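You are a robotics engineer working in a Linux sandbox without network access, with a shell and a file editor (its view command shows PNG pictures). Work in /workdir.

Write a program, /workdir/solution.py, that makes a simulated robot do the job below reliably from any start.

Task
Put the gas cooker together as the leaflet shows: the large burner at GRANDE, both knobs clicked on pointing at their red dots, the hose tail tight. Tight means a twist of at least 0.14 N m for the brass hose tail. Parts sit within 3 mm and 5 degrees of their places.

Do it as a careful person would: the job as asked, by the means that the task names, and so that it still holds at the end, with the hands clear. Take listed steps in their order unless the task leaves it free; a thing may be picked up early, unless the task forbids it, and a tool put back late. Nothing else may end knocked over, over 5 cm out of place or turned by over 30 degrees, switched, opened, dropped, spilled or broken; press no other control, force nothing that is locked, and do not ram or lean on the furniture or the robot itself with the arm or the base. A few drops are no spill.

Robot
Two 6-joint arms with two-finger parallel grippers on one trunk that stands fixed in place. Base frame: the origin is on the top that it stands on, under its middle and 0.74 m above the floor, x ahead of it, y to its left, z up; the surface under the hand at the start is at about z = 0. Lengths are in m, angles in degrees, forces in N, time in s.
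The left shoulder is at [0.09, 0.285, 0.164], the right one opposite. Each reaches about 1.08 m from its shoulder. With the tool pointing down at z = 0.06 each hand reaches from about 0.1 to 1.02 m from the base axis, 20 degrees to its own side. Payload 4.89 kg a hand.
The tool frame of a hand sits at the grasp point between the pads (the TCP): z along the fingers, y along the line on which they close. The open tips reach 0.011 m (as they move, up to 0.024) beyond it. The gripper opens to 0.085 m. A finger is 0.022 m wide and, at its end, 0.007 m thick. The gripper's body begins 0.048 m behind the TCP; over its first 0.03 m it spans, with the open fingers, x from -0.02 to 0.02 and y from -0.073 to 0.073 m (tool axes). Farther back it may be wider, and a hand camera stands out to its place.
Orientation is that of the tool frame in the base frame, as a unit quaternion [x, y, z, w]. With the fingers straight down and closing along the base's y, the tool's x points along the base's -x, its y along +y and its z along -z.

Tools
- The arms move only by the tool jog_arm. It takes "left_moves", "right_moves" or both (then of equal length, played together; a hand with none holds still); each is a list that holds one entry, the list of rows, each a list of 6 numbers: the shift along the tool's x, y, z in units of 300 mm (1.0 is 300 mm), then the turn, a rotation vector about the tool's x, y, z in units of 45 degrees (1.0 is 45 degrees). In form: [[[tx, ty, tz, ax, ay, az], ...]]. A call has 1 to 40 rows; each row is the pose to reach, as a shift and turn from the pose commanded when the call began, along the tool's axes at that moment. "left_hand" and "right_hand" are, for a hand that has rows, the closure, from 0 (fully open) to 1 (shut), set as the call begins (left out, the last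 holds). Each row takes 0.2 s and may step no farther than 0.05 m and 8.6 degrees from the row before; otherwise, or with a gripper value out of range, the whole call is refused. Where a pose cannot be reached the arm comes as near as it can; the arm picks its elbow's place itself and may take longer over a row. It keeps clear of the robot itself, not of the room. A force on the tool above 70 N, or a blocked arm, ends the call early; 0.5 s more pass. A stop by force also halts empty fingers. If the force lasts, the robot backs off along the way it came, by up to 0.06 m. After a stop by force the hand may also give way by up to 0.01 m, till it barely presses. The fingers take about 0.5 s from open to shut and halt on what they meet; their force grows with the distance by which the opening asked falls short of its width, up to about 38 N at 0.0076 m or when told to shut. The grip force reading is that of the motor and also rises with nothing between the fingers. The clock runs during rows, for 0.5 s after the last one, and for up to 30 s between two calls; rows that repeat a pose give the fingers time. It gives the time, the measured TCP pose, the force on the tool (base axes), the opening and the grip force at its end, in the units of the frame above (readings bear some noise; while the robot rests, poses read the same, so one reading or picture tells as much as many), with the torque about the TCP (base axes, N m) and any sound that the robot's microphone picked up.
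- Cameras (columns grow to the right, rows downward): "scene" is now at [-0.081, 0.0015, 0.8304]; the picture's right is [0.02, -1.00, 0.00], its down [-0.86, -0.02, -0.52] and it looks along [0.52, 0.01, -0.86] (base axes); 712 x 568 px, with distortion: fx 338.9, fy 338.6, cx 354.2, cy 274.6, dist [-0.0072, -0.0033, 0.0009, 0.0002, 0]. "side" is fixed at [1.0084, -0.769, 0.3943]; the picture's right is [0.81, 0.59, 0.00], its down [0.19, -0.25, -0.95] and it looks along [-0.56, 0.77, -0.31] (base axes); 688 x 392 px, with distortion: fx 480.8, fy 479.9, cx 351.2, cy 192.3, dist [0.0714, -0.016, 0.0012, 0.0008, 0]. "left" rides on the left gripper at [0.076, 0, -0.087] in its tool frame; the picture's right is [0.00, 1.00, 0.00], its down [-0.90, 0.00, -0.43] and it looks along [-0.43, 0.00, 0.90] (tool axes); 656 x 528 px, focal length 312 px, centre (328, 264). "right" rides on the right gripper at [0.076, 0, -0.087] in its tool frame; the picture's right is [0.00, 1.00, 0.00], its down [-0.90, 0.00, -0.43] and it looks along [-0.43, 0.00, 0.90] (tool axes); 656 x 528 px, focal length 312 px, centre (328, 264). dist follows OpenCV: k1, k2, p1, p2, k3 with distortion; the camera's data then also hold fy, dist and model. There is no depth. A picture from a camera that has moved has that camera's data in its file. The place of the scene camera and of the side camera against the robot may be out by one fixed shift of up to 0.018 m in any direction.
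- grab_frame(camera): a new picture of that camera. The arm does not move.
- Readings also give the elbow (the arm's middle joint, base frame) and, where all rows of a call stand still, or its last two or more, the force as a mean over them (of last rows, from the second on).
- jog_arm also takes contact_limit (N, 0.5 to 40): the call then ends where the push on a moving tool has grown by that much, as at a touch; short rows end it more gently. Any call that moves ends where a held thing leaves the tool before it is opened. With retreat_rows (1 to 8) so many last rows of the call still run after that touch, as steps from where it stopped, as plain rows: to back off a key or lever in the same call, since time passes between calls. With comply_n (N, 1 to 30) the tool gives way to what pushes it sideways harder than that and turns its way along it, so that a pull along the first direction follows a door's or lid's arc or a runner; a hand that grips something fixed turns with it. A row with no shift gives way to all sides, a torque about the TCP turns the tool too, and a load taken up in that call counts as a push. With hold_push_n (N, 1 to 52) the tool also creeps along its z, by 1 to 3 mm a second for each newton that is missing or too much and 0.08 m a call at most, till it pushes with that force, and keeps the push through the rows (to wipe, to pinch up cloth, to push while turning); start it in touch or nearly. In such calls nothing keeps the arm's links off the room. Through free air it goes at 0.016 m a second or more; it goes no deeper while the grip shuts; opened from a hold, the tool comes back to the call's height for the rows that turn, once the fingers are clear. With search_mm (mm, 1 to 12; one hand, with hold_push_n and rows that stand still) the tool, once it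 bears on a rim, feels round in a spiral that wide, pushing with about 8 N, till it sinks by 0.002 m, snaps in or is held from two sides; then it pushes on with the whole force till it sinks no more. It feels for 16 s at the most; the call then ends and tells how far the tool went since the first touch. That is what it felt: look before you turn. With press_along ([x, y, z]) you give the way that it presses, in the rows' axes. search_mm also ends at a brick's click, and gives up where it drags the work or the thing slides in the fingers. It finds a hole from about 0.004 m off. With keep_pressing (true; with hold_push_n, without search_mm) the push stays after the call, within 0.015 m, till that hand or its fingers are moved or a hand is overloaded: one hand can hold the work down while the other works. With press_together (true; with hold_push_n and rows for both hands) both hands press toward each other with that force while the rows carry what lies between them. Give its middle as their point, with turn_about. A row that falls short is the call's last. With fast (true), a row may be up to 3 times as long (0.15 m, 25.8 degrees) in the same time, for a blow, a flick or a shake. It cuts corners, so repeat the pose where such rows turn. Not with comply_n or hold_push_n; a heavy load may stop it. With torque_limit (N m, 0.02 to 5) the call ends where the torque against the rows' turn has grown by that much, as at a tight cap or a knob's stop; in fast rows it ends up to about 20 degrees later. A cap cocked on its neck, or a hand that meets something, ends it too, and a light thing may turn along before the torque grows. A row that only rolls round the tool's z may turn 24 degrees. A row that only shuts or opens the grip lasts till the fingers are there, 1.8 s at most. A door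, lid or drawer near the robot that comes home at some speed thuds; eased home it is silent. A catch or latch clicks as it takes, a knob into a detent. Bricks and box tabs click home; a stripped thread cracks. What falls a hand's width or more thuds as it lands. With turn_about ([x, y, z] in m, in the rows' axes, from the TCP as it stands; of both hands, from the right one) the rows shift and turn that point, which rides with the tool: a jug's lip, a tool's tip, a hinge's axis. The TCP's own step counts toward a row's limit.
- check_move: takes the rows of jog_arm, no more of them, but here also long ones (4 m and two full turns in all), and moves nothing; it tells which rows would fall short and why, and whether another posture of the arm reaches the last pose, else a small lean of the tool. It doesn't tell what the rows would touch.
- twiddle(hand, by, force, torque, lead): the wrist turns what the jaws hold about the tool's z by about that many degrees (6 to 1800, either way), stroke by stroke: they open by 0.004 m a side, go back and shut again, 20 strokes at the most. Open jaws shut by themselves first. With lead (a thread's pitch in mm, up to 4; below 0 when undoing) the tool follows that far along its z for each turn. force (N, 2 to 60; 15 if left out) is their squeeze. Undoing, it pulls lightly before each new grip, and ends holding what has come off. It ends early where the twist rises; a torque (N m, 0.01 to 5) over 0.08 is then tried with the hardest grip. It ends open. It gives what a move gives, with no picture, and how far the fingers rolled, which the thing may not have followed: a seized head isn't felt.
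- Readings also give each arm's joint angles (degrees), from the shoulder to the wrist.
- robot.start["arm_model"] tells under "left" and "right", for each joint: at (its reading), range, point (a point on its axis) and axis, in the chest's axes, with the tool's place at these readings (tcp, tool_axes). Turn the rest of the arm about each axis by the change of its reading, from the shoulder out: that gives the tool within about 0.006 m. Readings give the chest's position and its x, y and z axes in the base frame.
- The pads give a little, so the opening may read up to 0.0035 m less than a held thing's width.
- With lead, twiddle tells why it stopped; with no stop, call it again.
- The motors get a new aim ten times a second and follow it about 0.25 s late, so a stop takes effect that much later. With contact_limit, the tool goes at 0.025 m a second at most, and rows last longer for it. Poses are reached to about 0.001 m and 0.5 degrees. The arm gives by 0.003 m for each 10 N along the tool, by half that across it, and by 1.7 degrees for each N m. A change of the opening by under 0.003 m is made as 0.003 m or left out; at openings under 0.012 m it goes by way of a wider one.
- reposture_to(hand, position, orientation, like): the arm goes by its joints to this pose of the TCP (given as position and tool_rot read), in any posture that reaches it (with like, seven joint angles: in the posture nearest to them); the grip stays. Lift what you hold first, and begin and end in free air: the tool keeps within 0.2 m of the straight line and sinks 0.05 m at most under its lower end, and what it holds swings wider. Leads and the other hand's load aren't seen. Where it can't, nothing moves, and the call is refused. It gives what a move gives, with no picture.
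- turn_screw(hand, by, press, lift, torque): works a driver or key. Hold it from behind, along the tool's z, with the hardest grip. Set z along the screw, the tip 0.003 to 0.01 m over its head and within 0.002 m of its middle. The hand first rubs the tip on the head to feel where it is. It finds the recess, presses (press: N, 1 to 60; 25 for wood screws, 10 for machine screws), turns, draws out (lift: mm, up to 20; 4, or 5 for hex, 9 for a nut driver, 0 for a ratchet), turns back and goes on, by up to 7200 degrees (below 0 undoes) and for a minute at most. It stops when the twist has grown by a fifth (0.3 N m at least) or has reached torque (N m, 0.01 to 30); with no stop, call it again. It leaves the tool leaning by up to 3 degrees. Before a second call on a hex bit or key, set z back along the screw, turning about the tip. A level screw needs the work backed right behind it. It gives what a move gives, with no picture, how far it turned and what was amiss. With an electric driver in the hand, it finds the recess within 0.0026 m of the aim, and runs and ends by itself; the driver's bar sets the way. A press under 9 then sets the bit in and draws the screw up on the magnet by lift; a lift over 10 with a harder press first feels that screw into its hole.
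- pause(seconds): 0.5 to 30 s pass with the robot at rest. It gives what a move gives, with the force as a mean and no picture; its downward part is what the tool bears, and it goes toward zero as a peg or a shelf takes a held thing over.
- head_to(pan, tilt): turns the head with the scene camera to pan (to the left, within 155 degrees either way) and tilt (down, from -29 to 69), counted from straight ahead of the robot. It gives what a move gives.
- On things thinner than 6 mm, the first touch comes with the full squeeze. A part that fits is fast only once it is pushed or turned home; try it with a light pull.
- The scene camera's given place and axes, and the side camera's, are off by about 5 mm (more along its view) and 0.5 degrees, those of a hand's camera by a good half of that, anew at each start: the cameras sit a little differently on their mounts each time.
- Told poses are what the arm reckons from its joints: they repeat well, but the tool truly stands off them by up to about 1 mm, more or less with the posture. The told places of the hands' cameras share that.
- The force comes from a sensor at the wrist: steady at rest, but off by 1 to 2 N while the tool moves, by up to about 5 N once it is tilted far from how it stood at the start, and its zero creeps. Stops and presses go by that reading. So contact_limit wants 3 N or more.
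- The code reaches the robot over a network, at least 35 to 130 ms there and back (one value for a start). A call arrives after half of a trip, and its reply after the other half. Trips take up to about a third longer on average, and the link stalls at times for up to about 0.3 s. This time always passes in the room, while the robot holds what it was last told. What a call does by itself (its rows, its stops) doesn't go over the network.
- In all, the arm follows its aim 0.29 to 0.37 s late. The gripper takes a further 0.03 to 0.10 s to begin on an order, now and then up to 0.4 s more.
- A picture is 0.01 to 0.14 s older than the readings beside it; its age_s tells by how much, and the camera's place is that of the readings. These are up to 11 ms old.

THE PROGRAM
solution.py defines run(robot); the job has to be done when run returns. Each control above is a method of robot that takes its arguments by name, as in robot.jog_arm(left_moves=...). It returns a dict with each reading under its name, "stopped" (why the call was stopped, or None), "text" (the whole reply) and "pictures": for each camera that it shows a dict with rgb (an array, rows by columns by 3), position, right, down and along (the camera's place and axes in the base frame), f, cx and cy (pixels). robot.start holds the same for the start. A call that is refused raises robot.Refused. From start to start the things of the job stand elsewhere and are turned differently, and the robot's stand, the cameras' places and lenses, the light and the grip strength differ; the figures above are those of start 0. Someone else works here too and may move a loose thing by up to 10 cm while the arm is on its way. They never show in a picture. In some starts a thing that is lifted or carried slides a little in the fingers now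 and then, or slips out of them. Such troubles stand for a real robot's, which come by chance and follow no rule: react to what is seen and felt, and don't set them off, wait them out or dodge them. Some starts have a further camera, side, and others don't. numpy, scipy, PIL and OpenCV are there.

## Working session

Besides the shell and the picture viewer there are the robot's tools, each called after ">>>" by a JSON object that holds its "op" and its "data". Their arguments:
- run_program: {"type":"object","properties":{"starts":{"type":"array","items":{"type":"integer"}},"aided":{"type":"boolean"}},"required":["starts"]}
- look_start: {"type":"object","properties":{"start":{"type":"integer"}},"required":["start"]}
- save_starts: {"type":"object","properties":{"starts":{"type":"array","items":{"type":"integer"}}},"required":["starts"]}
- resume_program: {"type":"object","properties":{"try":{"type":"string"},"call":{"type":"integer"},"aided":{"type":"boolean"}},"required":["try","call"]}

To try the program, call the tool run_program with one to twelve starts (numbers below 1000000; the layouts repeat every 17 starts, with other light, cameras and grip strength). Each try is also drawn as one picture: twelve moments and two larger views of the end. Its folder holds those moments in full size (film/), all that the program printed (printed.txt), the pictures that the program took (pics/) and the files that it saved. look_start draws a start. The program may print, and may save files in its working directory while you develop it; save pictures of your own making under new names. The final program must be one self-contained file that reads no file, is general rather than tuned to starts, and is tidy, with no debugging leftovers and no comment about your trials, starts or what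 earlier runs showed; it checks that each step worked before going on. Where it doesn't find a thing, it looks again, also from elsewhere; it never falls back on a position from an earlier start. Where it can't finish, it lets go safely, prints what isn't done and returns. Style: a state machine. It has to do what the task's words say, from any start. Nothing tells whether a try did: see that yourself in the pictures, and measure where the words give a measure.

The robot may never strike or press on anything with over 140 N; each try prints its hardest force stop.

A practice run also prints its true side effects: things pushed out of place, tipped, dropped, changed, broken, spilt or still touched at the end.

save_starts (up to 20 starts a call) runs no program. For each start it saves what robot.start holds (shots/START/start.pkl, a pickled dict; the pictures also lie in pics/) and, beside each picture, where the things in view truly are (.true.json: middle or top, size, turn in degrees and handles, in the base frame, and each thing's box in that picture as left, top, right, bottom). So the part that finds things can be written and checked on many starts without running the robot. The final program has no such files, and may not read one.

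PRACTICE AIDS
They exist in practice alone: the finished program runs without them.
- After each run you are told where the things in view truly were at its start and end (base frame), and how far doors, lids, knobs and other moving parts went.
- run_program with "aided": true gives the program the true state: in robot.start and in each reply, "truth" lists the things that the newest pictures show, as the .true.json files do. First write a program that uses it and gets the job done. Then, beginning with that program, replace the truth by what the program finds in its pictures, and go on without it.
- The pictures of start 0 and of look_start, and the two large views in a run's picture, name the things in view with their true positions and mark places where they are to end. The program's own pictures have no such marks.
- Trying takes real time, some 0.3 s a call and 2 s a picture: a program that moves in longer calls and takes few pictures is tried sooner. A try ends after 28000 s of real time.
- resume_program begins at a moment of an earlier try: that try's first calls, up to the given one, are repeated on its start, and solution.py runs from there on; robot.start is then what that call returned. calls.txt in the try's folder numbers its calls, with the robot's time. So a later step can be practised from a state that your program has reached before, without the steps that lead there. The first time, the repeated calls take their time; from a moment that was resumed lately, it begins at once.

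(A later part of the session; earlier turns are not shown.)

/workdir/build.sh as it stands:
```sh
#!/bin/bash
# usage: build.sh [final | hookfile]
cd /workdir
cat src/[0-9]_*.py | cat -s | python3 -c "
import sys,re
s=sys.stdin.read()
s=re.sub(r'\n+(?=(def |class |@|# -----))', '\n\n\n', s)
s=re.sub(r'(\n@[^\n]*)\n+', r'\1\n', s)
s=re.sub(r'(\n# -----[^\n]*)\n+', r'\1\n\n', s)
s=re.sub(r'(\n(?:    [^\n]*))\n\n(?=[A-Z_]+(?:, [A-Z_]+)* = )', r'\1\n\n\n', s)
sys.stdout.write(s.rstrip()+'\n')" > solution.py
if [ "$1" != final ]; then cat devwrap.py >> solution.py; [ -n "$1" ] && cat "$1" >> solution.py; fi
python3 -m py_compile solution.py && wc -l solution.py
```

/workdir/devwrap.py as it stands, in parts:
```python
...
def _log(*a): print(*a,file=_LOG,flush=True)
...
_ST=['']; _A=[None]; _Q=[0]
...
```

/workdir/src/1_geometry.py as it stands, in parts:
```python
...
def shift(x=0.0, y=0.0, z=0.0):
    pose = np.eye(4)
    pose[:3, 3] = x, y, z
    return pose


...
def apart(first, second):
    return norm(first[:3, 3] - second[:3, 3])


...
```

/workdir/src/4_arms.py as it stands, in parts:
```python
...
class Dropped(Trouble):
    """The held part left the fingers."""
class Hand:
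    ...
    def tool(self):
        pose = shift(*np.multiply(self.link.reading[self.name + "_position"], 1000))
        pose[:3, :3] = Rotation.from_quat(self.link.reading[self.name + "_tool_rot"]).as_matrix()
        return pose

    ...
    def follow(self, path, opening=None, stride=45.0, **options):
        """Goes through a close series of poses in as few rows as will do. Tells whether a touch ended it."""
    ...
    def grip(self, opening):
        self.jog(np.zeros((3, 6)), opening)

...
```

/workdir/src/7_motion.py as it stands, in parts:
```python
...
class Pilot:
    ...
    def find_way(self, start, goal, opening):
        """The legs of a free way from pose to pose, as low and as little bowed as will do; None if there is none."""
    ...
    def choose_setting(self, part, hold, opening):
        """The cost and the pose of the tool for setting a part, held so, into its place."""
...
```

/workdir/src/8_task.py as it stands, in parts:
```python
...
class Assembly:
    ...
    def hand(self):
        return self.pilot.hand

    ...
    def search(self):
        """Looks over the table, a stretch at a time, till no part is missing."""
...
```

```bash
cd /workdir && cat t49.py devwrap.py summ.py hook_drop.py; (nohup python3 t49.py neg > t49neg.txt 2>&1 &)
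```

```text
from dev import *
import sys,dev
D=pickle.load(open('seekset.pkl','rb'))
def mk(s):
    v=View.__new__(View); v.camera=Camera(s['mount'],s['white']); v.tool=s['tool']; v.gripper=Thing(Shape(gripper_boxes(s['opening'])),s['tool'])
    v.image=cv2.imdecode(s['png'],1).astype(np.float32); v.focal=s['focal']; v.middle=s['middle']; v.told=s['told']; v.maps={}; return v
def scene_of(th):
    s=Scene(); s.cooker.pose,s.leaflet.pose=th['cooker'],th['leaflet']; s.trays[-1].pose,s.trays[1].pose=th.get('trayR'),th.get('trayL')
    for p in s.parts: p.pose=th.get(p.name)
    return s
def work(a):
    i,neg=a; d=D[i]; s=scene_of(d['things']); p=[q for q in s.parts if q.name==d['name']][0]; x=[mk(r) for r in d['recs']]; ref=d['ref']
    if ref is None: return f'{i} no ref'
    if neg: s.mistaken.append((p.shape,carried(ref,p.shape.middle)))
    B=[]; lk=s.likeliest; s.likeliest=lambda *a:(B.append(lk(*a)),B[-1])[1]
    p.pose=None; t0=time.time(); ok=s.find_tumbled(p,x,d['mid']+(2.2,2.2,0),d['radius']).belief>CERTAIN; b=B[-1] if B else None
    if b is None: return f'{i} {neg} nothing'
    o=s.besides(p); same=norm(ref[:3,2]-b.pose[:3,2])<0.2 and apart(ref,b.pose)<5
    return (f"{i} {'NEG' if neg else ''} {d['name'].split()[-1]} {'yes' if ok else 'NOT'} {'ok' if same else 'DIFF %.0f %.0f'%(norm(b.middle-carried(ref,p.shape.middle)),norm((d['mid']-ref[:3,3])[:2]))} t{tilt_of(b.pose):.0f} b{s.belief(b,x,p):.2f} m{match(b,x,o):.2f} "
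       +' '.join(f'{match(b,[v],o):.2f}' for v in x)+f" gap{s.gaps(carried(b.pose,p.shape.hull),p).min():.0f} {time.time()-t0:.0f}s")
if __name__=='__main__':
    import multiprocessing as mp; cv2.setNumThreads(1)
    neg=sys.argv[1]=='neg'; idx=list(map(int,sys.argv[2:])) or range(len(D))
    with mp.Pool(2) as pool:
        for l in pool.imap(work,[(i,neg) for i in idx],1): print(l,flush=True)

# ---- development wrapper
import pickle, time
np.set_printoptions(precision=1, suppress=True, linewidth=200)
def _show(T): return "None" if T is None else f"({T[0,3]:.1f},{T[1,3]:.1f},{T[2,3]:.1f}) y{yaw_of(T):.1f} t{tilt_of(T):.1f}"
_LOG=open('log.txt','w'); _N=[0]; _SH=[]; _T0=time.process_time()
def _log(*a): print(*a,file=_LOG,flush=True)
_call=Link.call
def _c(self,control,**a):
    _N[0]+=1
    try: r=_call(self,control,**a)
    except Trouble as t: _log('   REFUSED',t); raise
    h='left' if 'left_moves' in a or a.get('hand')=='left' else 'right'
    extra={k:v for k,v in a.items() if not k.endswith('_moves') and k not in('press_along','hand')}
    ex=[l for l in r['text'].split('\n') if not l.startswith(('left_','right_','chest','head pan','t:','left joints','right joints','hardest','stops so'))]
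    _log(f"   #{_N[0]} t{r['t']:.0f} {control[:3]} {h[0]} n{len(a.get(h+'_moves',[[]])[0])}",{k:round(v,2) for k,v in extra.items()} or '',np.array(r[h+'_position'])*1000,'F',r[h+'_force'],'Tz',r[h+'_wrist_torque'][2],'w',round(r[h+'_width']*1000,1),'pan',r[h+'_joint angles'][0],'j7',r[h+'_joint angles'][6],ex or '')
    return r
Link.call=_c
_look=Hand.look
def _l(self):
    _N[0]+=1; v=_look(self); _SH.append(dict(n=_N[0],hand=self.name,told=v.told,tool=v.tool,opening=self.opening,mount=self.camera.mount,white=self.camera.white,focal=v.focal,middle=v.middle,state=_ST[0],png=cv2.imencode('.png',np.uint8(v.image))[1],things=[(getattr(t,'name',''),t.pose) for t in _A[0].scene.known()]))
    _log(f"   #{_N[0]} look {len(_SH)-1}"); return v
Hand.look=_l
_bf=best_fit
def best_fit(guesses,views,slack,others,spans,axes=None):
    first=guesses[0].pose if guesses else None
    s,b=_bf(guesses,views,slack,others,spans,axes)
    if b is not None and not _Q[0] and (_ST[0].split()[0]!='SURVEY' or b.shape in(COOKER,LEAFLET,TRAY)): _log(f"     fit {'cooker' if b.shape is COOKER else ''} {s:.2f} v{len(views)}",_show(b.pose),'moved',step_between(first,b.pose) if axes is None else ('in axes',step_between(axes,b.pose@inv(first)@axes)))
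    return s,b
_cg=Pilot.choose_grip
def _g(self,part,haste):
    t=time.process_time(); g=_cg(self,part,haste)
    if g: _log(f"     grip {'TURNING' if g.turning else ''} risk {self.taking_risk(part,g,0,99):.1f} slant {tilt_of(part.pose@g.pose@DOWN):.0f} own {g.cost:.1f} lean {tilt_of(g.pose@DOWN):.0f} yaw {yaw_of(part.pose@g.pose@DOWN):.0f} open {g.opening:.0f} cpu {time.process_time()-t:.1f}")
    return g
Pilot.choose_grip=_g
_ST=['']; _A=[None]; _Q=[0]
def _quiet(name):
    f=getattr(Scene,name)
    def g(self,part,*a):
        _Q[0]=1; r=f(self,part,*a); _Q[0]=0; _log('     ',name,*((round(float(r.belief),2),_show(r.thing and r.thing.pose)) if isinstance(r,Find) else (round(float(r),2),_show(part.pose)))); return r
    setattr(Scene,name,g)
_quiet('measure'); _quiet('find_tumbled'); _quiet('sight')
def _wrap(name):
    f=getattr(Assembly,name)
    def g(self):
        _ST[0]=name.upper()+' '+(self.part.name if self.part else ''); _log(_ST[0],f'cpu {time.process_time()-_T0:.0f}')
        try: r=f(self)
        except Trouble as t: _log('  TROUBLE',t); raise
        except Exception:
            import traceback; _log('  TROUBLE BUG',traceback.format_exc()); raise
        if name=='survey':
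            for t in self.scene.known(): _log('  ',getattr(t,'name',''),_show(t.pose))
            for h in self.pilot.hands.values(): _log('  mount',np.round(step_between(np.eye(4),h.camera.mount),2).tolist(),h.camera.white)
        if name=='inspect': _log('  inspected',[(p.name.split()[-1],np.round(self.scene.misfit(p),1).tolist()) for p in self.scene.parts if p.fitted])
        if name in('check','set','click','screw'): _log('  misfit',self.scene.misfit(self.part))
        return r
    setattr(Assembly,name,g)
for _s in State:
    if _s is not State.END: _wrap(_s.name.lower())
def run(robot):
    a=_A[0]=Assembly(robot)
    DEVHOOK(a)
    try: a.run()
    finally:
        pickle.dump(_SH,open('views.pkl','wb')); _log('END cpu',time.process_time()-_T0,[l for l in a.link.reading['text'].split('\n') if l.startswith(('hardest','stops so'))])
        for p in a.scene.parts:
            if p.fitted: _log('  final',p.name,a.scene.misfit(p))
def DEVHOOK(a): pass
import sys,glob,re
for d in sorted(glob.glob(f'/workdir/runs/{sys.argv[1]}_start*'),key=lambda s:int(s.split('start')[-1])):
    try: L=open(d+'/log.txt').read().split('\n')
    except FileNotFoundError: print(d,'no log'); continue
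    k=int(d.split('start')[-1]); st=''; out=[]
    for i,l in enumerate(L):
        if l[:1].isupper(): st=' '.join(l.split()[:-2]).replace('the ','').replace("burner's ",'').replace('burner ','')
        if 'TROUBLE' in l or 'REFUSED' in l: out.append(f'\n    {i+1} {st}: {l.strip()[8:90]}')
        if re.search('thud|crack|scrape|clatter|blocked',l): out.append(f'\n    {i+1} {st}: {l[l.find("[\'"):][:120]}')
        m=re.search(r"in axes', array\(\[(.*?)\]",l)
    fin=[[float(x) for x in l[l.find('[')+1:-1].split()] for l in L if l.startswith('  final')]
    t=[l.split()[1] for l in L if l.startswith('   #') and ' t' in l][-1]
    print(k,f'(L{k%17})',t,len(fin),[round(max(abs(f[j]) for f in fin),1) for j in range(4)] if fin else '',''.join(out))
def run(robot):
    a=_A[0]=Assembly(robot); p=a.pilot; s=a.scene
    rng=np.random.default_rng(int(abs(robot.start['left_position'][0])*1e4))
    try:
        a.survey()
        order=[q for sh in (SUPPORT,DISH) for q in s.parts if q.shape is sh]
        order+=[q for q in s.parts if q.shape not in (SUPPORT,DISH)]
        for part in order:
            side=int(np.sign(part.pose[1,3])); a.part=part
            y0=s.trays[side].pose[1,3]
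            spot={SUPPORT:(390,y0+side*210),DISH:(460,side*75+s.cooker.pose[1,3]),KNOB:(530,y0-side*50),TAIL:(500,y0+side*190)}.get(part.shape)
            if spot is None: spot={'head':(540,y0+side*50),'ring':(450,y0+side*60),'cap':(380,y0+side*50)}[part.name.split()[-1]]
            try:
                p.use(p.hands['left' if side>0 else 'right'])
                a.find(); a.approach(); a.take()
                th=rng.choice([75,95,115,115]); opts=[]
                for yaw in range(0,360,15):
                    for sg in (1,-1):
                        for h in (60,90,120,150):
                            for t in (th,th-20):
                                T=turn(z=yaw)@DOWN@turn(y=sg*t); c=carried(T@p.hold,part.shape.edges[:,:3].mean(0))
                                T=shift(spot[0]-c[0],spot[1]-c[1],h+(66 if part.shape is DISH else 0))@T
                                opts.append((h/30+(th-t)/4+p.effort(T)/200,T))
                c,T=cheapest(opts,lambda T,_:p.passing_risk(T,85)+p.risk(T,85,part,10),20)
                p.travel(T); _log('DROP tilt',tilt_of(T@p.hold),T[2,3]); p.load=None; a.hand.grip(85); a.hand.straight(shift(z=60)@a.hand.tool@shift(z=-40))
                part.pose=shift(*spot,66 if part.shape is DISH else 3); _ST[0]='SEEK '+part.name
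                for yaw,slant in ((0,0),(70,25),(-70,25)):
                    p.look_at(part.pose[:3,3],300,slant,[yaw,yaw+20,yaw-20])
                _log('TRUTH',[t for t in a.link.reading.get('truth',[]) if part.name.split()[-1] in t['name']])
            except Trouble as t:
                _log('  TROUBLE',t); p.load=None
                try: a.hand.grip(85); a.hand.straight(shift(z=60)@a.hand.tool)
                except Trouble: pass
    finally: pickle.dump(_SH,open('views.pkl','wb'))
```

```bash
cd /workdir && cat > hook_slip.py <<'EOF'
import os,re
def DEVHOOK(a):
    m=re.search(r'start(\d+)',os.getcwd()); k=int(m.group(1)) if m else 0
    if k<7000: return
    rng=np.random.default_rng(k)
    todo=[a.scene.parts[i] for i in rng.choice(13,3,replace=False)]
    carry=a.carry
    def c():
        part,p=a.part,a.pilot
        if part not in todo: return carry()
        todo.remove(part); _ST[0]='HOOK'
        _,goal=p.choose_setting(part,p.hold,a.grip.width+9)
        if goal is None: return carry()
        way=p.find_way(a.hand.tool,shift(z=part.entry+26)@goal,a.hand.opening)
        if not way: return carry()
        path=[*way[0],*way[1],*way[2]]
        s=np.r_[0,np.cumsum([apart(x,y) for x,y in itertools.pairwise(path)])]
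        f=rng.uniform(0.15,0.98); i=max(int(np.searchsorted(s,f*s[-1])),1); j=int(np.searchsorted(s,f*s[-1]+40))
        a.hand.follow(path[:i]); _log('DROP',part.name,round(f,2),(a.hand.tool@p.hold)[:3,3])
        a.hand.follow(path[i:j+1] or [a.hand.tool],opening=min(a.grip.width+14,85),stride=12)
        raise Dropped('hook')
    a.carry=c
EOF
./build.sh hook_slip.py; cat t49neg.txt
```

```text
2117 solution.py
```

>>> {"op": "run_program", "data": {"starts": [351,7000,7001,7002,7003,7004,7005,7006]}}

```text
start 351: the program ran to its end; ended at 629 s after 285 calls; force stops 0; side effects: none; picture: runs/034_start351/film.png
truly, at the start (base frame, m): gas cooker body middle [0.461, -0.019, 0.04], turned 92.0 degrees; steel drip dish middle [0.557, -0.4, 0.01], turned 90.0 degrees; large burner head middle [0.525, -0.285, 0.017], turned 90.0 degrees; large brass flame ring middle [0.443, -0.285, 0.012], turned 90.0 degrees; large black burner cap middle [0.257, -0.303, 0.007], turned -81.0 degrees; black pan support middle [0.405, -0.404, 0.031], turned 90.0 degrees; steel drip dish middle [0.557, 0.34, 0.01], turned 90.0 degrees; small burner head middle [0.525, 0.225, 0.017], turned 90.0 degrees; small brass flame ring middle [0.452, 0.234, 0.012], turned -175.0 degrees; small black burner cap middle [0.363, 0.225, 0.012], turned 90.0 degrees; black pan support middle [0.405, 0.344, 0.031], turned 90.0 degrees; black cooker knob middle [0.605, -0.28, 0.015], turned 70.0 degrees; black cooker knob middle [0.605, 0.22, 0.015], turned 110.0 degrees; brass hose tail middle [0.627, 0.278, 0.023], turned 90.0 degrees; small burner tray middle [0.485, 0.3, 0.007], turned 90.0 degrees; large burner tray middle [0.485, -0.36, 0.007], turned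 90.0 degrees
truly, at the end (base frame, m): gas cooker body middle [0.461, -0.019, 0.04], turned 92.0 degrees; steel drip dish middle [0.455, -0.108, 0.072], turned 122.0 degrees; large burner head middle [0.455, -0.108, 0.079], turned 125.0 degrees; large brass flame ring middle [0.455, -0.109, 0.092], turned 125.0 degrees; large black burner cap middle [0.455, -0.108, 0.1], turned -52.0 degrees; black pan support middle [0.455, -0.107, 0.093], turned 92.0 degrees; steel drip dish middle [0.448, 0.069, 0.072], turned 63.0 degrees; small burner head middle [0.449, 0.068, 0.079], turned 62.0 degrees; small brass flame ring middle [0.449, 0.069, 0.092], turned 157.0 degrees; small black burner cap middle [0.448, 0.068, 0.1], turned 61.0 degrees; black pan support middle [0.45, 0.069, 0.093], turned 92.0 degrees; black cooker knob middle [0.561, -0.06, 0.079], turned 92.0 degrees; black cooker knob middle [0.558, 0.03, 0.079], turned 93.0 degrees; brass hose tail middle [0.339, 0.107, 0.087], turned 66.0 degrees
The cooker is put together.

start 7000: the program ran to its end; ended at 1114 s after 387 calls; force stops 0; side effects: none; picture: runs/034_start7000/film.png
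truly, at the start (base frame, m): gas cooker body middle [0.446, 0.033, 0.04], turned 92.0 degrees; steel drip dish middle [0.57, -0.347, 0.01], turned 86.0 degrees; large burner head middle [0.545, -0.23, 0.017], turned 86.0 degrees; large brass flame ring middle [0.464, -0.225, 0.012], turned 86.0 degrees; large black burner cap middle [0.384, -0.22, 0.012], turned 86.0 degrees; black pan support middle [0.418, -0.341, 0.031], turned 86.0 degrees; steel drip dish middle [0.557, 0.39, 0.01], turned 90.0 degrees; small burner head middle [0.525, 0.275, 0.017], turned 90.0 degrees; small brass flame ring middle [0.443, 0.275, 0.012], turned 90.0 degrees; small black burner cap middle [0.337, 0.265, 0.013], turned 170.0 degrees; black pan support middle [0.405, 0.394, 0.031], turned 90.0 degrees; black cooker knob middle [0.626, -0.23, 0.015], turned 66.0 degrees; black cooker knob middle [0.605, 0.27, 0.015], turned 110.0 degrees; brass hose tail middle [0.627, 0.328, 0.023], turned 90.0 degrees; small burner tray middle [0.485, 0.35, 0.007], turned 90.0 degrees; gas cooker leaflet middle [0.189, -0.028, 0.133], turned 87.0 degrees
truly, at the end (base frame, m): gas cooker body middle [0.446, 0.033, 0.04], turned 93.0 degrees; steel drip dish middle [0.44, -0.056, 0.072], turned 119.0 degrees; large burner head middle [0.44, -0.056, 0.079], turned 120.0 degrees; large brass flame ring middle [0.44, -0.055, 0.092], turned 119.0 degrees; large black burner cap middle [0.441, -0.056, 0.1], turned 89.0 degrees; black pan support middle [0.441, -0.056, 0.093], turned 93.0 degrees; steel drip dish middle [0.433, 0.119, 0.072], turned 63.0 degrees; small burner head middle [0.432, 0.12, 0.079], turned 61.0 degrees; small brass flame ring middle [0.432, 0.12, 0.092], turned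 61.0 degrees; small black burner cap middle [0.432, 0.12, 0.1], turned 142.0 degrees; black pan support middle [0.432, 0.12, 0.093], turned 3.0 degrees; black cooker knob middle [0.546, -0.008, 0.079], turned 93.0 degrees; black cooker knob middle [0.542, 0.082, 0.079], turned 93.0 degrees; brass hose tail middle [0.323, 0.157, 0.087], turned 8.0 degrees
carry, the small flame ring: hook
carry, the large burner's pan support: hook
carry, the small burner's pan support: hook
The cooker is put together.

start 7001: the program ran to its end; ended at 1218 s after 408 calls; force stops 0; side effects: none; picture: runs/034_start7001/film.png
truly, at the start (base frame, m): gas cooker body middle [0.493, -0.03, 0.04], turned -99.0 degrees; steel drip dish middle [0.557, -0.4, 0.01], turned 90.0 degrees; large burner head middle [0.525, -0.285, 0.017], turned 90.0 degrees; large brass flame ring middle [0.435, -0.275, 0.012], turned -179.0 degrees; large black burner cap middle [0.363, -0.285, 0.012], turned 90.0 degrees; black pan support middle [0.405, -0.404, 0.031], turned 90.0 degrees; steel drip dish middle [0.557, 0.34, 0.01], turned 90.0 degrees; small burner head middle [0.525, 0.225, 0.017], turned 90.0 degrees; small brass flame ring middle [0.443, 0.225, 0.012], turned 90.0 degrees; small black burner cap middle [0.363, 0.225, 0.012], turned 90.0 degrees; black pan support middle [0.405, 0.344, 0.031], turned 90.0 degrees; black cooker knob middle [0.605, -0.28, 0.015], turned 70.0 degrees; black cooker knob middle [0.605, 0.22, 0.015], turned 110.0 degrees; brass hose tail middle [0.627, 0.278, 0.023], turned 90.0 degrees; small burner tray middle [0.485, 0.3, 0.007], turned 90.0 degrees; large burner tray middle [0.485, -0.36, 0.007], turned 90.0 degrees
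truly, at the end (base frame, m): gas cooker body middle [0.493, -0.03, 0.04], turned -99.0 degrees; steel drip dish middle [0.515, 0.055, 0.072], turned 144.0 degrees; large burner head middle [0.517, 0.055, 0.079], turned 111.0 degrees; large brass flame ring middle [0.517, 0.055, 0.092], turned -159.0 degrees; large black burner cap middle [0.517, 0.056, 0.1], turned 111.0 degrees; black pan support middle [0.516, 0.056, 0.093], turned 171.0 degrees; steel drip dish middle [0.489, -0.118, 0.072], turned 58.0 degrees; small burner head middle [0.489, -0.118, 0.079], turned 52.0 degrees; small brass flame ring middle [0.49, -0.118, 0.092], turned 49.0 degrees; small black burner cap middle [0.49, -0.117, 0.1], turned 51.0 degrees; black pan support middle [0.49, -0.117, 0.093], turned -9.0 degrees; black cooker knob middle [0.403, 0.029, 0.079], turned -99.0 degrees; black cooker knob middle [0.389, -0.059, 0.079], turned -99.0 degrees; brass hose tail middle [0.589, -0.177, 0.087], turned 52.0 degrees
carry, the small flame ring: stopped in row 4 (left hand): the held thing left the tool; the commanded pose is now the measured one
carry, the large burner's pan support: hook
carry, the small burner's pan support: hook
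carry, the large burner's knob: hook
The cooker is put together.

start 7002: the program ran to its end; ended at 1218 s after 408 calls; force stops 0; side effects: none; picture: runs/034_start7002/film.png
truly, at the start (base frame, m): gas cooker body middle [0.498, 0.03, 0.04], turned 92.0 degrees; steel drip dish middle [0.574, -0.366, 0.01], turned 166.0 degrees; large burner head middle [0.525, -0.235, 0.017], turned 90.0 degrees; large brass flame ring middle [0.443, -0.235, 0.012], turned 90.0 degrees; large black burner cap middle [0.363, -0.235, 0.012], turned 90.0 degrees; black pan support middle [0.405, -0.354, 0.031], turned 90.0 degrees; steel drip dish middle [0.557, 0.39, 0.01], turned 90.0 degrees; small burner head middle [0.525, 0.275, 0.017], turned 90.0 degrees; small brass flame ring middle [0.467, 0.294, 0.012], turned -81.0 degrees; small black burner cap middle [0.363, 0.275, 0.012], turned 90.0 degrees; black pan support middle [0.405, 0.394, 0.031], turned 90.0 degrees; black cooker knob middle [0.605, -0.23, 0.015], turned 70.0 degrees; black cooker knob middle [0.605, 0.27, 0.015], turned 110.0 degrees; brass hose tail middle [0.627, 0.328, 0.023], turned 90.0 degrees; small burner tray middle [0.485, 0.35, 0.007], turned 90.0 degrees; gas cooker leaflet middle [0.185, 0.016, 0.133], turned 96.0 degrees
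truly, at the end (base frame, m): gas cooker body middle [0.498, 0.03, 0.04], turned 92.0 degrees; steel drip dish middle [0.492, -0.058, 0.072], turned -163.0 degrees; large burner head middle [0.493, -0.058, 0.079], turned 122.0 degrees; large brass flame ring middle [0.492, -0.058, 0.092], turned 122.0 degrees; large black burner cap middle [0.492, -0.057, 0.1], turned 126.0 degrees; black pan support middle [0.492, -0.058, 0.093], turned 93.0 degrees; steel drip dish middle [0.486, 0.118, 0.072], turned 72.0 degrees; small burner head middle [0.486, 0.118, 0.079], turned 62.0 degrees; small brass flame ring middle [0.486, 0.118, 0.092], turned -106.0 degrees; small black burner cap middle [0.486, 0.118, 0.1], turned 139.0 degrees; black pan support middle [0.486, 0.118, 0.093], turned 92.0 degrees; black cooker knob middle [0.599, -0.012, 0.079], turned 92.0 degrees; black cooker knob middle [0.595, 0.078, 0.079], turned 92.0 degrees; brass hose tail middle [0.585, 0.314, 0.014], turned -48.0 degrees
carry, the small burner's drip dish: hook
carry, the small burner cap: hook
carry, the hose tail: hook
turn, the hose tail: there is no free way to a pose
turn, the hose tail: there is no free way to a pose
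turn, the hose tail: there is no free way to a pose
turn, the hose tail: there is no free way to a pose
turn, the hose tail: there is no free way to a pose
turn, the hose tail: there is no free way to a pose
Not done: the hose tail

start 7003: the program ran to its end; ended at 1066 s after 396 calls; force stops 0; side effects: none; picture: runs/034_start7003/film.png
truly, at the start (base frame, m): gas cooker body middle [0.483, 0.009, 0.04], turned 94.0 degrees; steel drip dish middle [0.557, -0.35, 0.01], turned 90.0 degrees; large burner head middle [0.525, -0.235, 0.017], turned 90.0 degrees; large brass flame ring middle [0.443, -0.235, 0.012], turned 90.0 degrees; large black burner cap middle [0.228, -0.261, 0.007], turned -34.0 degrees; black pan support middle [0.405, -0.354, 0.031], turned 90.0 degrees; steel drip dish middle [0.557, 0.39, 0.01], turned 90.0 degrees; small burner head middle [0.502, 0.264, 0.016], turned 157.0 degrees; small brass flame ring middle [0.443, 0.275, 0.012], turned 90.0 degrees; small black burner cap middle [0.267, 0.287, 0.007], turned -102.0 degrees; black pan support middle [0.425, 0.402, 0.031], turned 178.0 degrees; black cooker knob middle [0.605, -0.23, 0.015], turned 70.0 degrees; black cooker knob middle [0.605, 0.27, 0.015], turned 110.0 degrees; brass hose tail middle [0.627, 0.328, 0.023], turned 90.0 degrees; small burner tray middle [0.485, 0.35, 0.007], turned 90.0 degrees; gas cooker leaflet middle [0.184, 0.014, 0.133], turned 90.0 degrees
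truly, at the end (base frame, m): gas cooker body middle [0.483, 0.009, 0.04], turned 94.0 degrees; steel drip dish middle [0.479, -0.08, 0.072], turned 123.0 degrees; large burner head middle [0.48, -0.079, 0.079], turned 123.0 degrees; large black burner cap middle [0.479, -0.08, 0.1], turned -30.0 degrees; black pan support middle [0.479, -0.079, 0.093], turned 94.0 degrees; steel drip dish middle [0.467, 0.096, 0.072], turned 64.0 degrees; small burner head middle [0.468, 0.096, 0.079], turned 126.0 degrees; small brass flame ring middle [0.468, 0.095, 0.092], turned 64.0 degrees; small black burner cap middle [0.468, 0.096, 0.1], turned 180.0 degrees; black pan support middle [0.468, 0.095, 0.093], turned 4.0 degrees; black cooker knob middle [0.585, -0.029, 0.079], turned 94.0 degrees; black cooker knob middle [0.579, 0.061, 0.079], turned 94.0 degrees; brass hose tail middle [0.357, 0.131, 0.087], turned 68.0 degrees
carry, the small burner head: hook
carry, the small burner cap: hook
carry, the small burner's pan support: hook
The cooker is put together.

start 7004: the program ran to its end; ended at 1527 s after 569 calls; force stops 0; side effects: none; picture: runs/034_start7004/film.png
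truly, at the start (base frame, m): gas cooker body middle [0.502, -0.023, 0.04], turned 93.0 degrees; steel drip dish middle [0.573, -0.389, 0.01], turned 93.0 degrees; large burner head middle [0.535, -0.276, 0.017], turned 93.0 degrees; large brass flame ring middle [0.453, -0.28, 0.012], turned 93.0 degrees; large black burner cap middle [0.258, -0.308, 0.007], turned -151.0 degrees; black pan support middle [0.422, -0.401, 0.031], turned 93.0 degrees; steel drip dish middle [0.557, 0.34, 0.01], turned 90.0 degrees; small burner head middle [0.504, 0.243, 0.016], turned -57.0 degrees; small brass flame ring middle [0.443, 0.225, 0.012], turned 90.0 degrees; small black burner cap middle [0.302, 0.229, 0.009], turned 156.0 degrees; black pan support middle [0.405, 0.344, 0.031], turned 90.0 degrees; black cooker knob middle [0.615, -0.266, 0.015], turned 73.0 degrees; black cooker knob middle [0.605, 0.22, 0.015], turned 110.0 degrees; brass hose tail middle [0.627, 0.278, 0.023], turned 90.0 degrees; small burner tray middle [0.485, 0.3, 0.007], turned 90.0 degrees; large burner tray middle [0.499, -0.353, 0.007], turned 93.0 degrees
truly, at the end (base frame, m): gas cooker body middle [0.502, -0.023, 0.04], turned 93.0 degrees; steel drip dish middle [0.499, -0.112, 0.072], turned 127.0 degrees; large burner head middle [0.499, -0.112, 0.079], turned 127.0 degrees; large brass flame ring middle [0.499, -0.112, 0.092], turned 126.0 degrees; large black burner cap middle [0.499, -0.112, 0.1], turned -118.0 degrees; black pan support middle [0.499, -0.111, 0.093], turned 94.0 degrees; steel drip dish middle [0.489, 0.064, 0.072], turned 61.0 degrees; small burner head middle [0.488, 0.064, 0.079], turned -93.0 degrees; small brass flame ring middle [0.489, 0.064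, 0.092], turned 63.0 degrees; small black burner cap middle [0.489, 0.064, 0.1], turned 125.0 degrees; black pan support middle [0.488, 0.064, 0.093], turned 94.0 degrees; black cooker knob middle [0.604, -0.062, 0.079], turned 93.0 degrees; black cooker knob middle [0.598, 0.028, 0.079], turned 94.0 degrees; brass hose tail middle [0.378, 0.099, 0.092], turned 52.0 degrees
carry, the small burner's drip dish: hook
carry, the small flame ring: stopped in row 3 (left hand): the held thing left the tool; the commanded pose is now the measured one
carry, the large burner's pan support: hook
carry, the hose tail: hook
seek, the hose tail: it is not to be seen
seek, the hose tail: it is not to be seen
Not done: the hose tail

start 7005: the program ran to its end; ended at 1537 s after 518 calls; force stops 0; side effects: none; picture: runs/034_start7005/film.png
truly, at the start (base frame, m): gas cooker body middle [0.5, -0.044, 0.04], turned 89.0 degrees; steel drip dish middle [0.541, -0.385, 0.01], turned 81.0 degrees; large burner head middle [0.525, -0.285, 0.017], turned 90.0 degrees; large brass flame ring middle [0.443, -0.285, 0.012], turned 90.0 degrees; large black burner cap middle [0.251, -0.292, 0.007], turned 142.0 degrees; black pan support middle [0.405, -0.404, 0.031], turned 90.0 degrees; steel drip dish middle [0.564, 0.326, 0.01], turned 91.0 degrees; small burner head middle [0.51, 0.182, 0.016], turned -101.0 degrees; small brass flame ring middle [0.452, 0.208, 0.012], turned 91.0 degrees; small black burner cap middle [0.35, 0.209, 0.013], turned 75.0 degrees; black pan support middle [0.411, 0.326, 0.031], turned 91.0 degrees; black cooker knob middle [0.605, -0.28, 0.015], turned 70.0 degrees; black cooker knob middle [0.614, 0.207, 0.015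], turned 111.0 degrees; brass hose tail middle [0.635, 0.266, 0.023], turned 91.0 degrees; small burner tray middle [0.493, 0.284, 0.007], turned 91.0 degrees; large burner tray middle [0.485, -0.36, 0.007], turned 90.0 degrees
truly, at the end (base frame, m): gas cooker body middle [0.5, -0.044, 0.04], turned 89.0 degrees; steel drip dish middle [0.489, -0.132, 0.072], turned 110.0 degrees; large burner head middle [0.49, -0.132, 0.079], turned 119.0 degrees; large brass flame ring middle [0.489, -0.132, 0.092], turned 119.0 degrees; large black burner cap middle [0.489, -0.132, 0.1], turned 142.0 degrees; black pan support middle [0.49, -0.132, 0.093], turned 89.0 degrees; steel drip dish middle [0.491, 0.044, 0.072], turned 34.0 degrees; small burner head middle [0.491, 0.045, 0.079], turned 6.0 degrees; small brass flame ring middle [0.492, 0.045, 0.092], turned 61.0 degrees; small black burner cap middle [0.492, 0.045, 0.1], turned 101.0 degrees; black pan support middle [0.493, 0.044, 0.093], turned 90.0 degrees; black cooker knob middle [0.598, -0.09, 0.079], turned 89.0 degrees; black cooker knob middle [0.599, 0.0, 0.079], turned 89.0 degrees; brass hose tail middle [0.384, 0.087, 0.087], turned 72.0 degrees
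carry, the small burner's drip dish: hook
carry, the small burner head: hook
approach, the small burner head: it has been moved
find, the small burner head: it is not where it was seen
approach, the small burner head: it has been moved
find, the small burner head: it is not where it was seen
approach, the small burner head: it has been moved
find, the small burner head: it is not where it was seen
find, the small burner cap: it is not where it was seen
carry, the small burner cap: stopped in row 5 (left hand): the held thing left the tool; the commanded pose is now the measured one
carry, the small burner's pan support: stopped in row 2 (left hand): the held thing left the tool; the commanded pose is now the measured one
The cooker is put together.

start 7006: the program ran to its end; ended at 961 s after 385 calls; force stops 0; side effects: none; picture: runs/034_start7006/film.png
truly, at the start (base frame, m): gas cooker body middle [0.468, -0.04, 0.04], turned 92.0 degrees; steel drip dish middle [0.569, -0.417, 0.01], turned 58.0 degrees; large burner head middle [0.525, -0.285, 0.017], turned 90.0 degrees; large brass flame ring middle [0.443, -0.285, 0.012], turned 90.0 degrees; large black burner cap middle [0.363, -0.285, 0.012], turned 90.0 degrees; black pan support middle [0.405, -0.404, 0.031], turned 90.0 degrees; steel drip dish middle [0.557, 0.34, 0.01], turned 90.0 degrees; small burner head middle [0.545, 0.234, 0.016], turned -155.0 degrees; small brass flame ring middle [0.42, 0.246, 0.012], turned -171.0 degrees; small black burner cap middle [0.334, 0.225, 0.013], turned -10.0 degrees; black pan support middle [0.405, 0.344, 0.031], turned 90.0 degrees; black cooker knob middle [0.605, -0.28, 0.015], turned 70.0 degrees; black cooker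 knob middle [0.605, 0.22, 0.015], turned 110.0 degrees; brass hose tail middle [0.627, 0.278, 0.023], turned 90.0 degrees; small burner tray middle [0.485, 0.3, 0.007], turned 90.0 degrees; large burner tray middle [0.485, -0.36, 0.007], turned 90.0 degrees
truly, at the end (base frame, m): gas cooker body middle [0.468, -0.04, 0.04], turned 92.0 degrees; steel drip dish middle [0.462, -0.128, 0.072], turned 86.0 degrees; large burner head middle [0.462, -0.129, 0.079], turned 123.0 degrees; large brass flame ring middle [0.462, -0.129, 0.092], turned 123.0 degrees; large black burner cap middle [0.463, -0.128, 0.1], turned 122.0 degrees; black pan support middle [0.463, -0.128, 0.093], turned 92.0 degrees; steel drip dish middle [0.454, 0.048, 0.072], turned 63.0 degrees; small burner head middle [0.455, 0.048, 0.079], turned 177.0 degrees; small brass flame ring middle [0.455, 0.048, 0.092], turned 161.0 degrees; small black burner cap middle [0.456, 0.048, 0.1], turned -38.0 degrees; black pan support middle [0.455, 0.048, 0.093], turned 92.0 degrees; black cooker knob middle [0.568, -0.081, 0.079], turned 92.0 degrees; black cooker knob middle [0.565, 0.009, 0.079], turned 93.0 degrees; brass hose tail middle [0.346, 0.086, 0.087], turned -98.0 degrees
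carry, the large burner's drip dish: hook
carry, the large flame ring: hook
approach, the small burner's knob: it has been moved
carry, the small burner's knob: hook
The cooker is put together.
```

```bash
cd /workdir && python3 summ.py 034; cat t49neg.txt | awk '{print}' | cut -c1-90 | sort -k1,1n | awk '/yes/'; wc -l t49neg.txt
```

```text
351 (L11) t629 13 [1.3, 0.6, 0.8, 0.4] 
7000 (L13) t1114 13 [1.4, 0.7, 1.0, 0.2] 
7001 (L14) t1218 13 [1.6, 1.1, 4.2, 1.1] 
    305 CARRY small flame ring: ['heard: thud', 'stopped in row 4 (left hand): the held thing left the tool; the commanded pose is now the measured one'
    306 CARRY small flame ring: stopped in row 4 (left hand): the held thing left the tool; the commanded pose is 
    531 DROP small pan support 0.3 [464.6: ['heard: thud']
7002 (L15) t1218 12 [1.9, 1.2, 2.2, 0.8] 
    630 DROP hose tail 0.5 [544.7: ['heard: thud']
    666 TURN hose tail: there is no free way to a pose
    691 TURN hose tail: there is no free way to a pose
    721 TURN hose tail: there is no free way to a pose
    746 TURN hose tail: there is no free way to a pose
    771 TURN hose tail: there is no free way to a pose
    796 TURN hose tail: there is no free way to a pose
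7003 (L16) t1066 13 [1.1, 1.0, 0.6, 0.8] 
7004 (L0) t1527 12 [1.5, 1.1, 1.3, 0.6] 
    488 CARRY small flame ring: stopped in row 3 (left hand): the held thing left the tool; the commanded pose is 
    639 DROP large pan support 0.49 [ 482.9 -287.5: ['heard: thud']
    916 SEEK hose tail: it is not to be seen
    1010 SEEK hose tail: it is not to be seen
7005 (L1) t1537 13 [1.3, 0.9, 1.1, 1.1] 
    252 APPROACH small head: it has been moved
    263 FIND small head: it is not where it was seen
    295 APPROACH small head: it has been moved
    306 FIND small head: it is not where it was seen
    338 APPROACH small head: it has been moved
    349 FIND small head: it is not where it was seen
    601 FIND small cap: it is not where it was seen
    784 CARRY small pan support: stopped in row 2 (left hand): the held thing left the tool; the commanded pose is 
7006 (L2) t961 13 [1.2, 1.1, 1.4, 0.3] 
    302 DROP large flame ring 0.27 [ 444.3: ['heard: thud']
    599 APPROACH small knob: it has been moved
32 NEG cap yes DIFF 83 53 t170 b0.77 m0.52 0.81 0.41 0.42 gap-2 121s
68 t49neg.txt
```

```bash
cd /workdir && n=$(grep -n "DROP the hose" runs/034_start7002/log.txt | cut -d: -f1); sed -n "$n,+75p" runs/034_start7002/log.txt | cut -c1-170
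```

```text
DROP the hose tail 0.5 [544.7 244.  149.9]
   #314 t641 jog l n6 {'left_hand': 0.57} [513.1 219.3 177.5] F [0.6, -0.1, -0.4] Tz -0.01 w 36.9 pan 8.0 j7 -5.2 ['heard: thud']
RECOVER the hose tail cpu 159
NEXT the hose tail cpu 159
SEEK the hose tail cpu 159
   #315 t643 jog l n4 {'left_hand': 0.0} [607.7 253.  250.1] F [0.1, -0.3, -0.1] Tz 0.0 w 85.1 pan 3.2 j7 2.8 
   #316 look 85
   #317 t646 jog l n7 {'left_hand': 0.0} [520.  228.4 254.2] F [-0.6, 0.3, -0.5] Tz 0.0 w 85.1 pan 12.5 j7 51.9 
   #318 look 86
   #319 t649 jog l n12 {'left_hand': 0.0} [555.5 250.1 257.8] F [-0.2, -0.2, -0.5] Tz 0.01 w 85.1 pan 3.6 j7 -36.4 
   #320 look 87
      find_tumbled 0.58 (603.9,306.2,20.1) y-3.4 t108.5
   #321 t666 jog l n5 {'left_hand': 0.0} [608.8 287.7 141.6] F [-0.1, 0.2, 0.3] Tz 0.02 w 85.1 pan -0.8 j7 -40.7 
   #322 look 88
   #323 t669 jog l n11 {'left_hand': 0.0} [588.4 308.2 145.6] F [-0.8, 0.0, -0.7] Tz -0.03 w 85.1 pan 1.8 j7 41.0 
   #324 look 89
   #325 t672 jog l n11 {'left_hand': 0.0} [609.  287.9 141.9] F [-0.3, 0.5, -0.1] Tz 0.0 w 85.1 pan -0.7 j7 -40.9 
   #326 look 90
      find_tumbled 0.62 (603.7,306.2,19.4) y-7.8 t105.6
NEXT the hose tail cpu 184
FIND the hose tail cpu 184
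   #327 t683 jog l n8 {'left_hand': 0.0} [585.7 248.7 102.3] F [-0.1, 0.2, -0.2] Tz 0.0 w 85.1 pan 8.9 j7 -80.6 
   #328 look 91
      sight 1.0 (603.8,306.2,19.2) y-7.9 t105.5
APPROACH the hose tail cpu 187
     grip TURNING risk 1.1 slant 17 own 0.0 lean 90 yaw -1 open 39 cpu 14.8
   #329 t705 jog l n13 {'left_hand': 0.54} [591.8 298.9  81.8] F [-0.5, 0.6, -0.4] Tz -0.02 w 38.4 pan 1.5 j7 -0.2 
   #330 look 92
      sight 1.0 (603.8,306.2,18.9) y-8.0 t105.9
      measure 1.0 (603.8,306.2,18.9) y-8.0 t105.8
     grip TURNING risk 1.1 slant 17 own 0.0 lean 90 yaw -1 open 39 cpu 8.7
TAKE the hose tail cpu 216
   #331 t720 jog l n2 {'left_hand': 0.54} [592.  300.1  76.6] F [-0.8, 0.4, -0.2] Tz -0.02 w 38.4 pan 1.4 j7 0.2 
   #332 t723 jog l n9 {'contact_limit': 5} [590.6 303.6  36.5] F [-0.8, 0.3, -0.7] Tz -0.01 w 38.4 pan 1.2 j7 -0.2 
   #333 t724 jog l n3 {'left_hand': 1.0} [590.6 303.5  36.6] F [-1.0, -0.2, -0.1] Tz 0.0 w 22.4 pan 1.2 j7 -0.1 
   #334 t726 jog l n4 {'contact_limit': 15} [590.4 303.6  56.2] F [-0.9, 0.3, -1.2] Tz -0.03 w 22.4 pan 1.2 j7 -0.2 
TURN the hose tail cpu 216
  TROUBLE there is no free way to a pose
RECOVER the hose tail cpu 258
   #335 t757 jog l n4 {'contact_limit': 15} [590.6 303.8  76.8] F [-0.9, 0.5, -1.8] Tz -0.05 w 22.4 pan 1.2 j7 -0.2 
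   #336 t758 jog l n2  [590.6 303.8  66.2] F [-0.5, 0.3, -0.7] Tz 0.01 w 22.4 pan 1.2 j7 -0.2 
   #337 t761 jog l n8 {'contact_limit': 4} [591.  303.7  36.5] F [-1.1, 0.1, 1.8] Tz -0.01 w 22.4 pan 1.2 j7 -0.2 
   #338 t762 jog l n3 {'left_hand': 0.61} [590.8 303.9  35.5] F [-0.6, 0.1, -0.5] Tz -0.01 w 32.7 pan 1.2 j7 -0.2 
   #339 t764 jog l n7  [590.4 298.3  80.5] F [-0.6, 0.6, -0.8] Tz -0.04 w 32.7 pan 1.9 j7 0.5 
NEXT the hose tail cpu 258
FIND the hose tail cpu 258
   #340 t768 jog l n13 {'left_hand': 0.0} [586.3 248.2 101.6] F [0.0, 0.0, -1.0] Tz -0.01 w 84.7 pan 8.9 j7 -81.2 
   #341 look 93
      sight 1.0 (604.1,307.8,20.4) y-5.3 t105.8
APPROACH the hose tail cpu 259
     grip TURNING risk 1.0 slant 17 own 0.0 lean 90 yaw 2 open 39 cpu 18.9
   #342 t792 jog l n14 {'left_hand': 0.54} [591.5 300.7  82.9] F [-0.6, 0.2, -0.5] Tz -0.01 w 38.8 pan 1.5 j7 2.3 
   #343 look 94
      sight 1.0 (605.3,308.3,16.5) y-4.1 t95.5
      measure 1.0 (605.3,308.3,16.4) y-4.0 t95.5
     grip TURNING risk 2.1 slant 21 own 0.0 lean 75 yaw 1 open 39 cpu 10.6
TAKE the hose tail cpu 291
   #344 t806 jog l n2 {'left_hand': 0.54} [591.9 302.2  75.2] F [-0.6, 0.3, -0.3] Tz -0.02 w 38.8 pan 1.1 j7 1.1 
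   #345 t808 jog l n9 {'contact_limit': 5} [591.2 306.   35.3] F [-0.9, 0.5, -0.4] Tz -0.01 w 38.8 pan 0.6 j7 0.7 
   #346 t810 jog l n3 {'left_hand': 1.0} [591.2 306.1  35.3] F [-0.8, 0.7, -0.7] Tz -0.02 w 22.8 pan 0.6 j7 0.7 
   #347 t811 jog l n4 {'contact_limit': 15} [590.8 306.1  54.6] F [-0.9, 0.3, -1.6] Tz -0.03 w 22.8 pan 0.6 j7 0.7 
TURN the hose tail cpu 291
  TROUBLE there is no free way to a pose
RECOVER the hose tail cpu 329
   #348 t843 jog l n4 {'contact_limit': 15} [591.2 306.1  74.8] F [-0.6, 0.0, -1.2] Tz -0.01 w 22.8 pan 0.6 j7 0.7 
   #349 t844 jog l n2  [590.8 306.   65.2] F [-0.8, 0.3, -0.7] Tz -0.01 w 22.8 pan 0.6 j7 0.7 
   #350 t846 jog l n8 {'contact_limit': 4} [590.9 306.   35.1] F [-1.2, 0.0, 1.2] Tz 0.02 w 22.8 pan 0.6 j7 0.7 
   #351 t848 jog l n3 {'left_hand': 0.61} [591.  306.1  34.2] F [-0.5, 0.3, -0.6] Tz 0.0 w 32.7 pan 0.6 j7 0.7 
   #352 t850 jog l n7  [591.3 302.6  79.3] F [-0.7, -0.1, -0.8] Tz -0.01 w 32.7 pan 1.1 j7 1.1 
NEXT the hose tail cpu 329
FIND the hose tail cpu 329
   #353 t854 jog l n14 {'left_hand': 0.0} [586.1 249.2 102.3] F [-0.2, -0.7, -0.1] Tz 0.0 w 84.7 pan 8.8 j7 -81.2 
   #354 look 95
      sight 1.0 (603.8,313.8,17.6) y6.3 t100.4
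APPROACH the hose tail cpu 331
     grip TURNING risk 2.0 slant 26 own 0.0 lean 75 yaw 11 open 39 cpu 32.7
```

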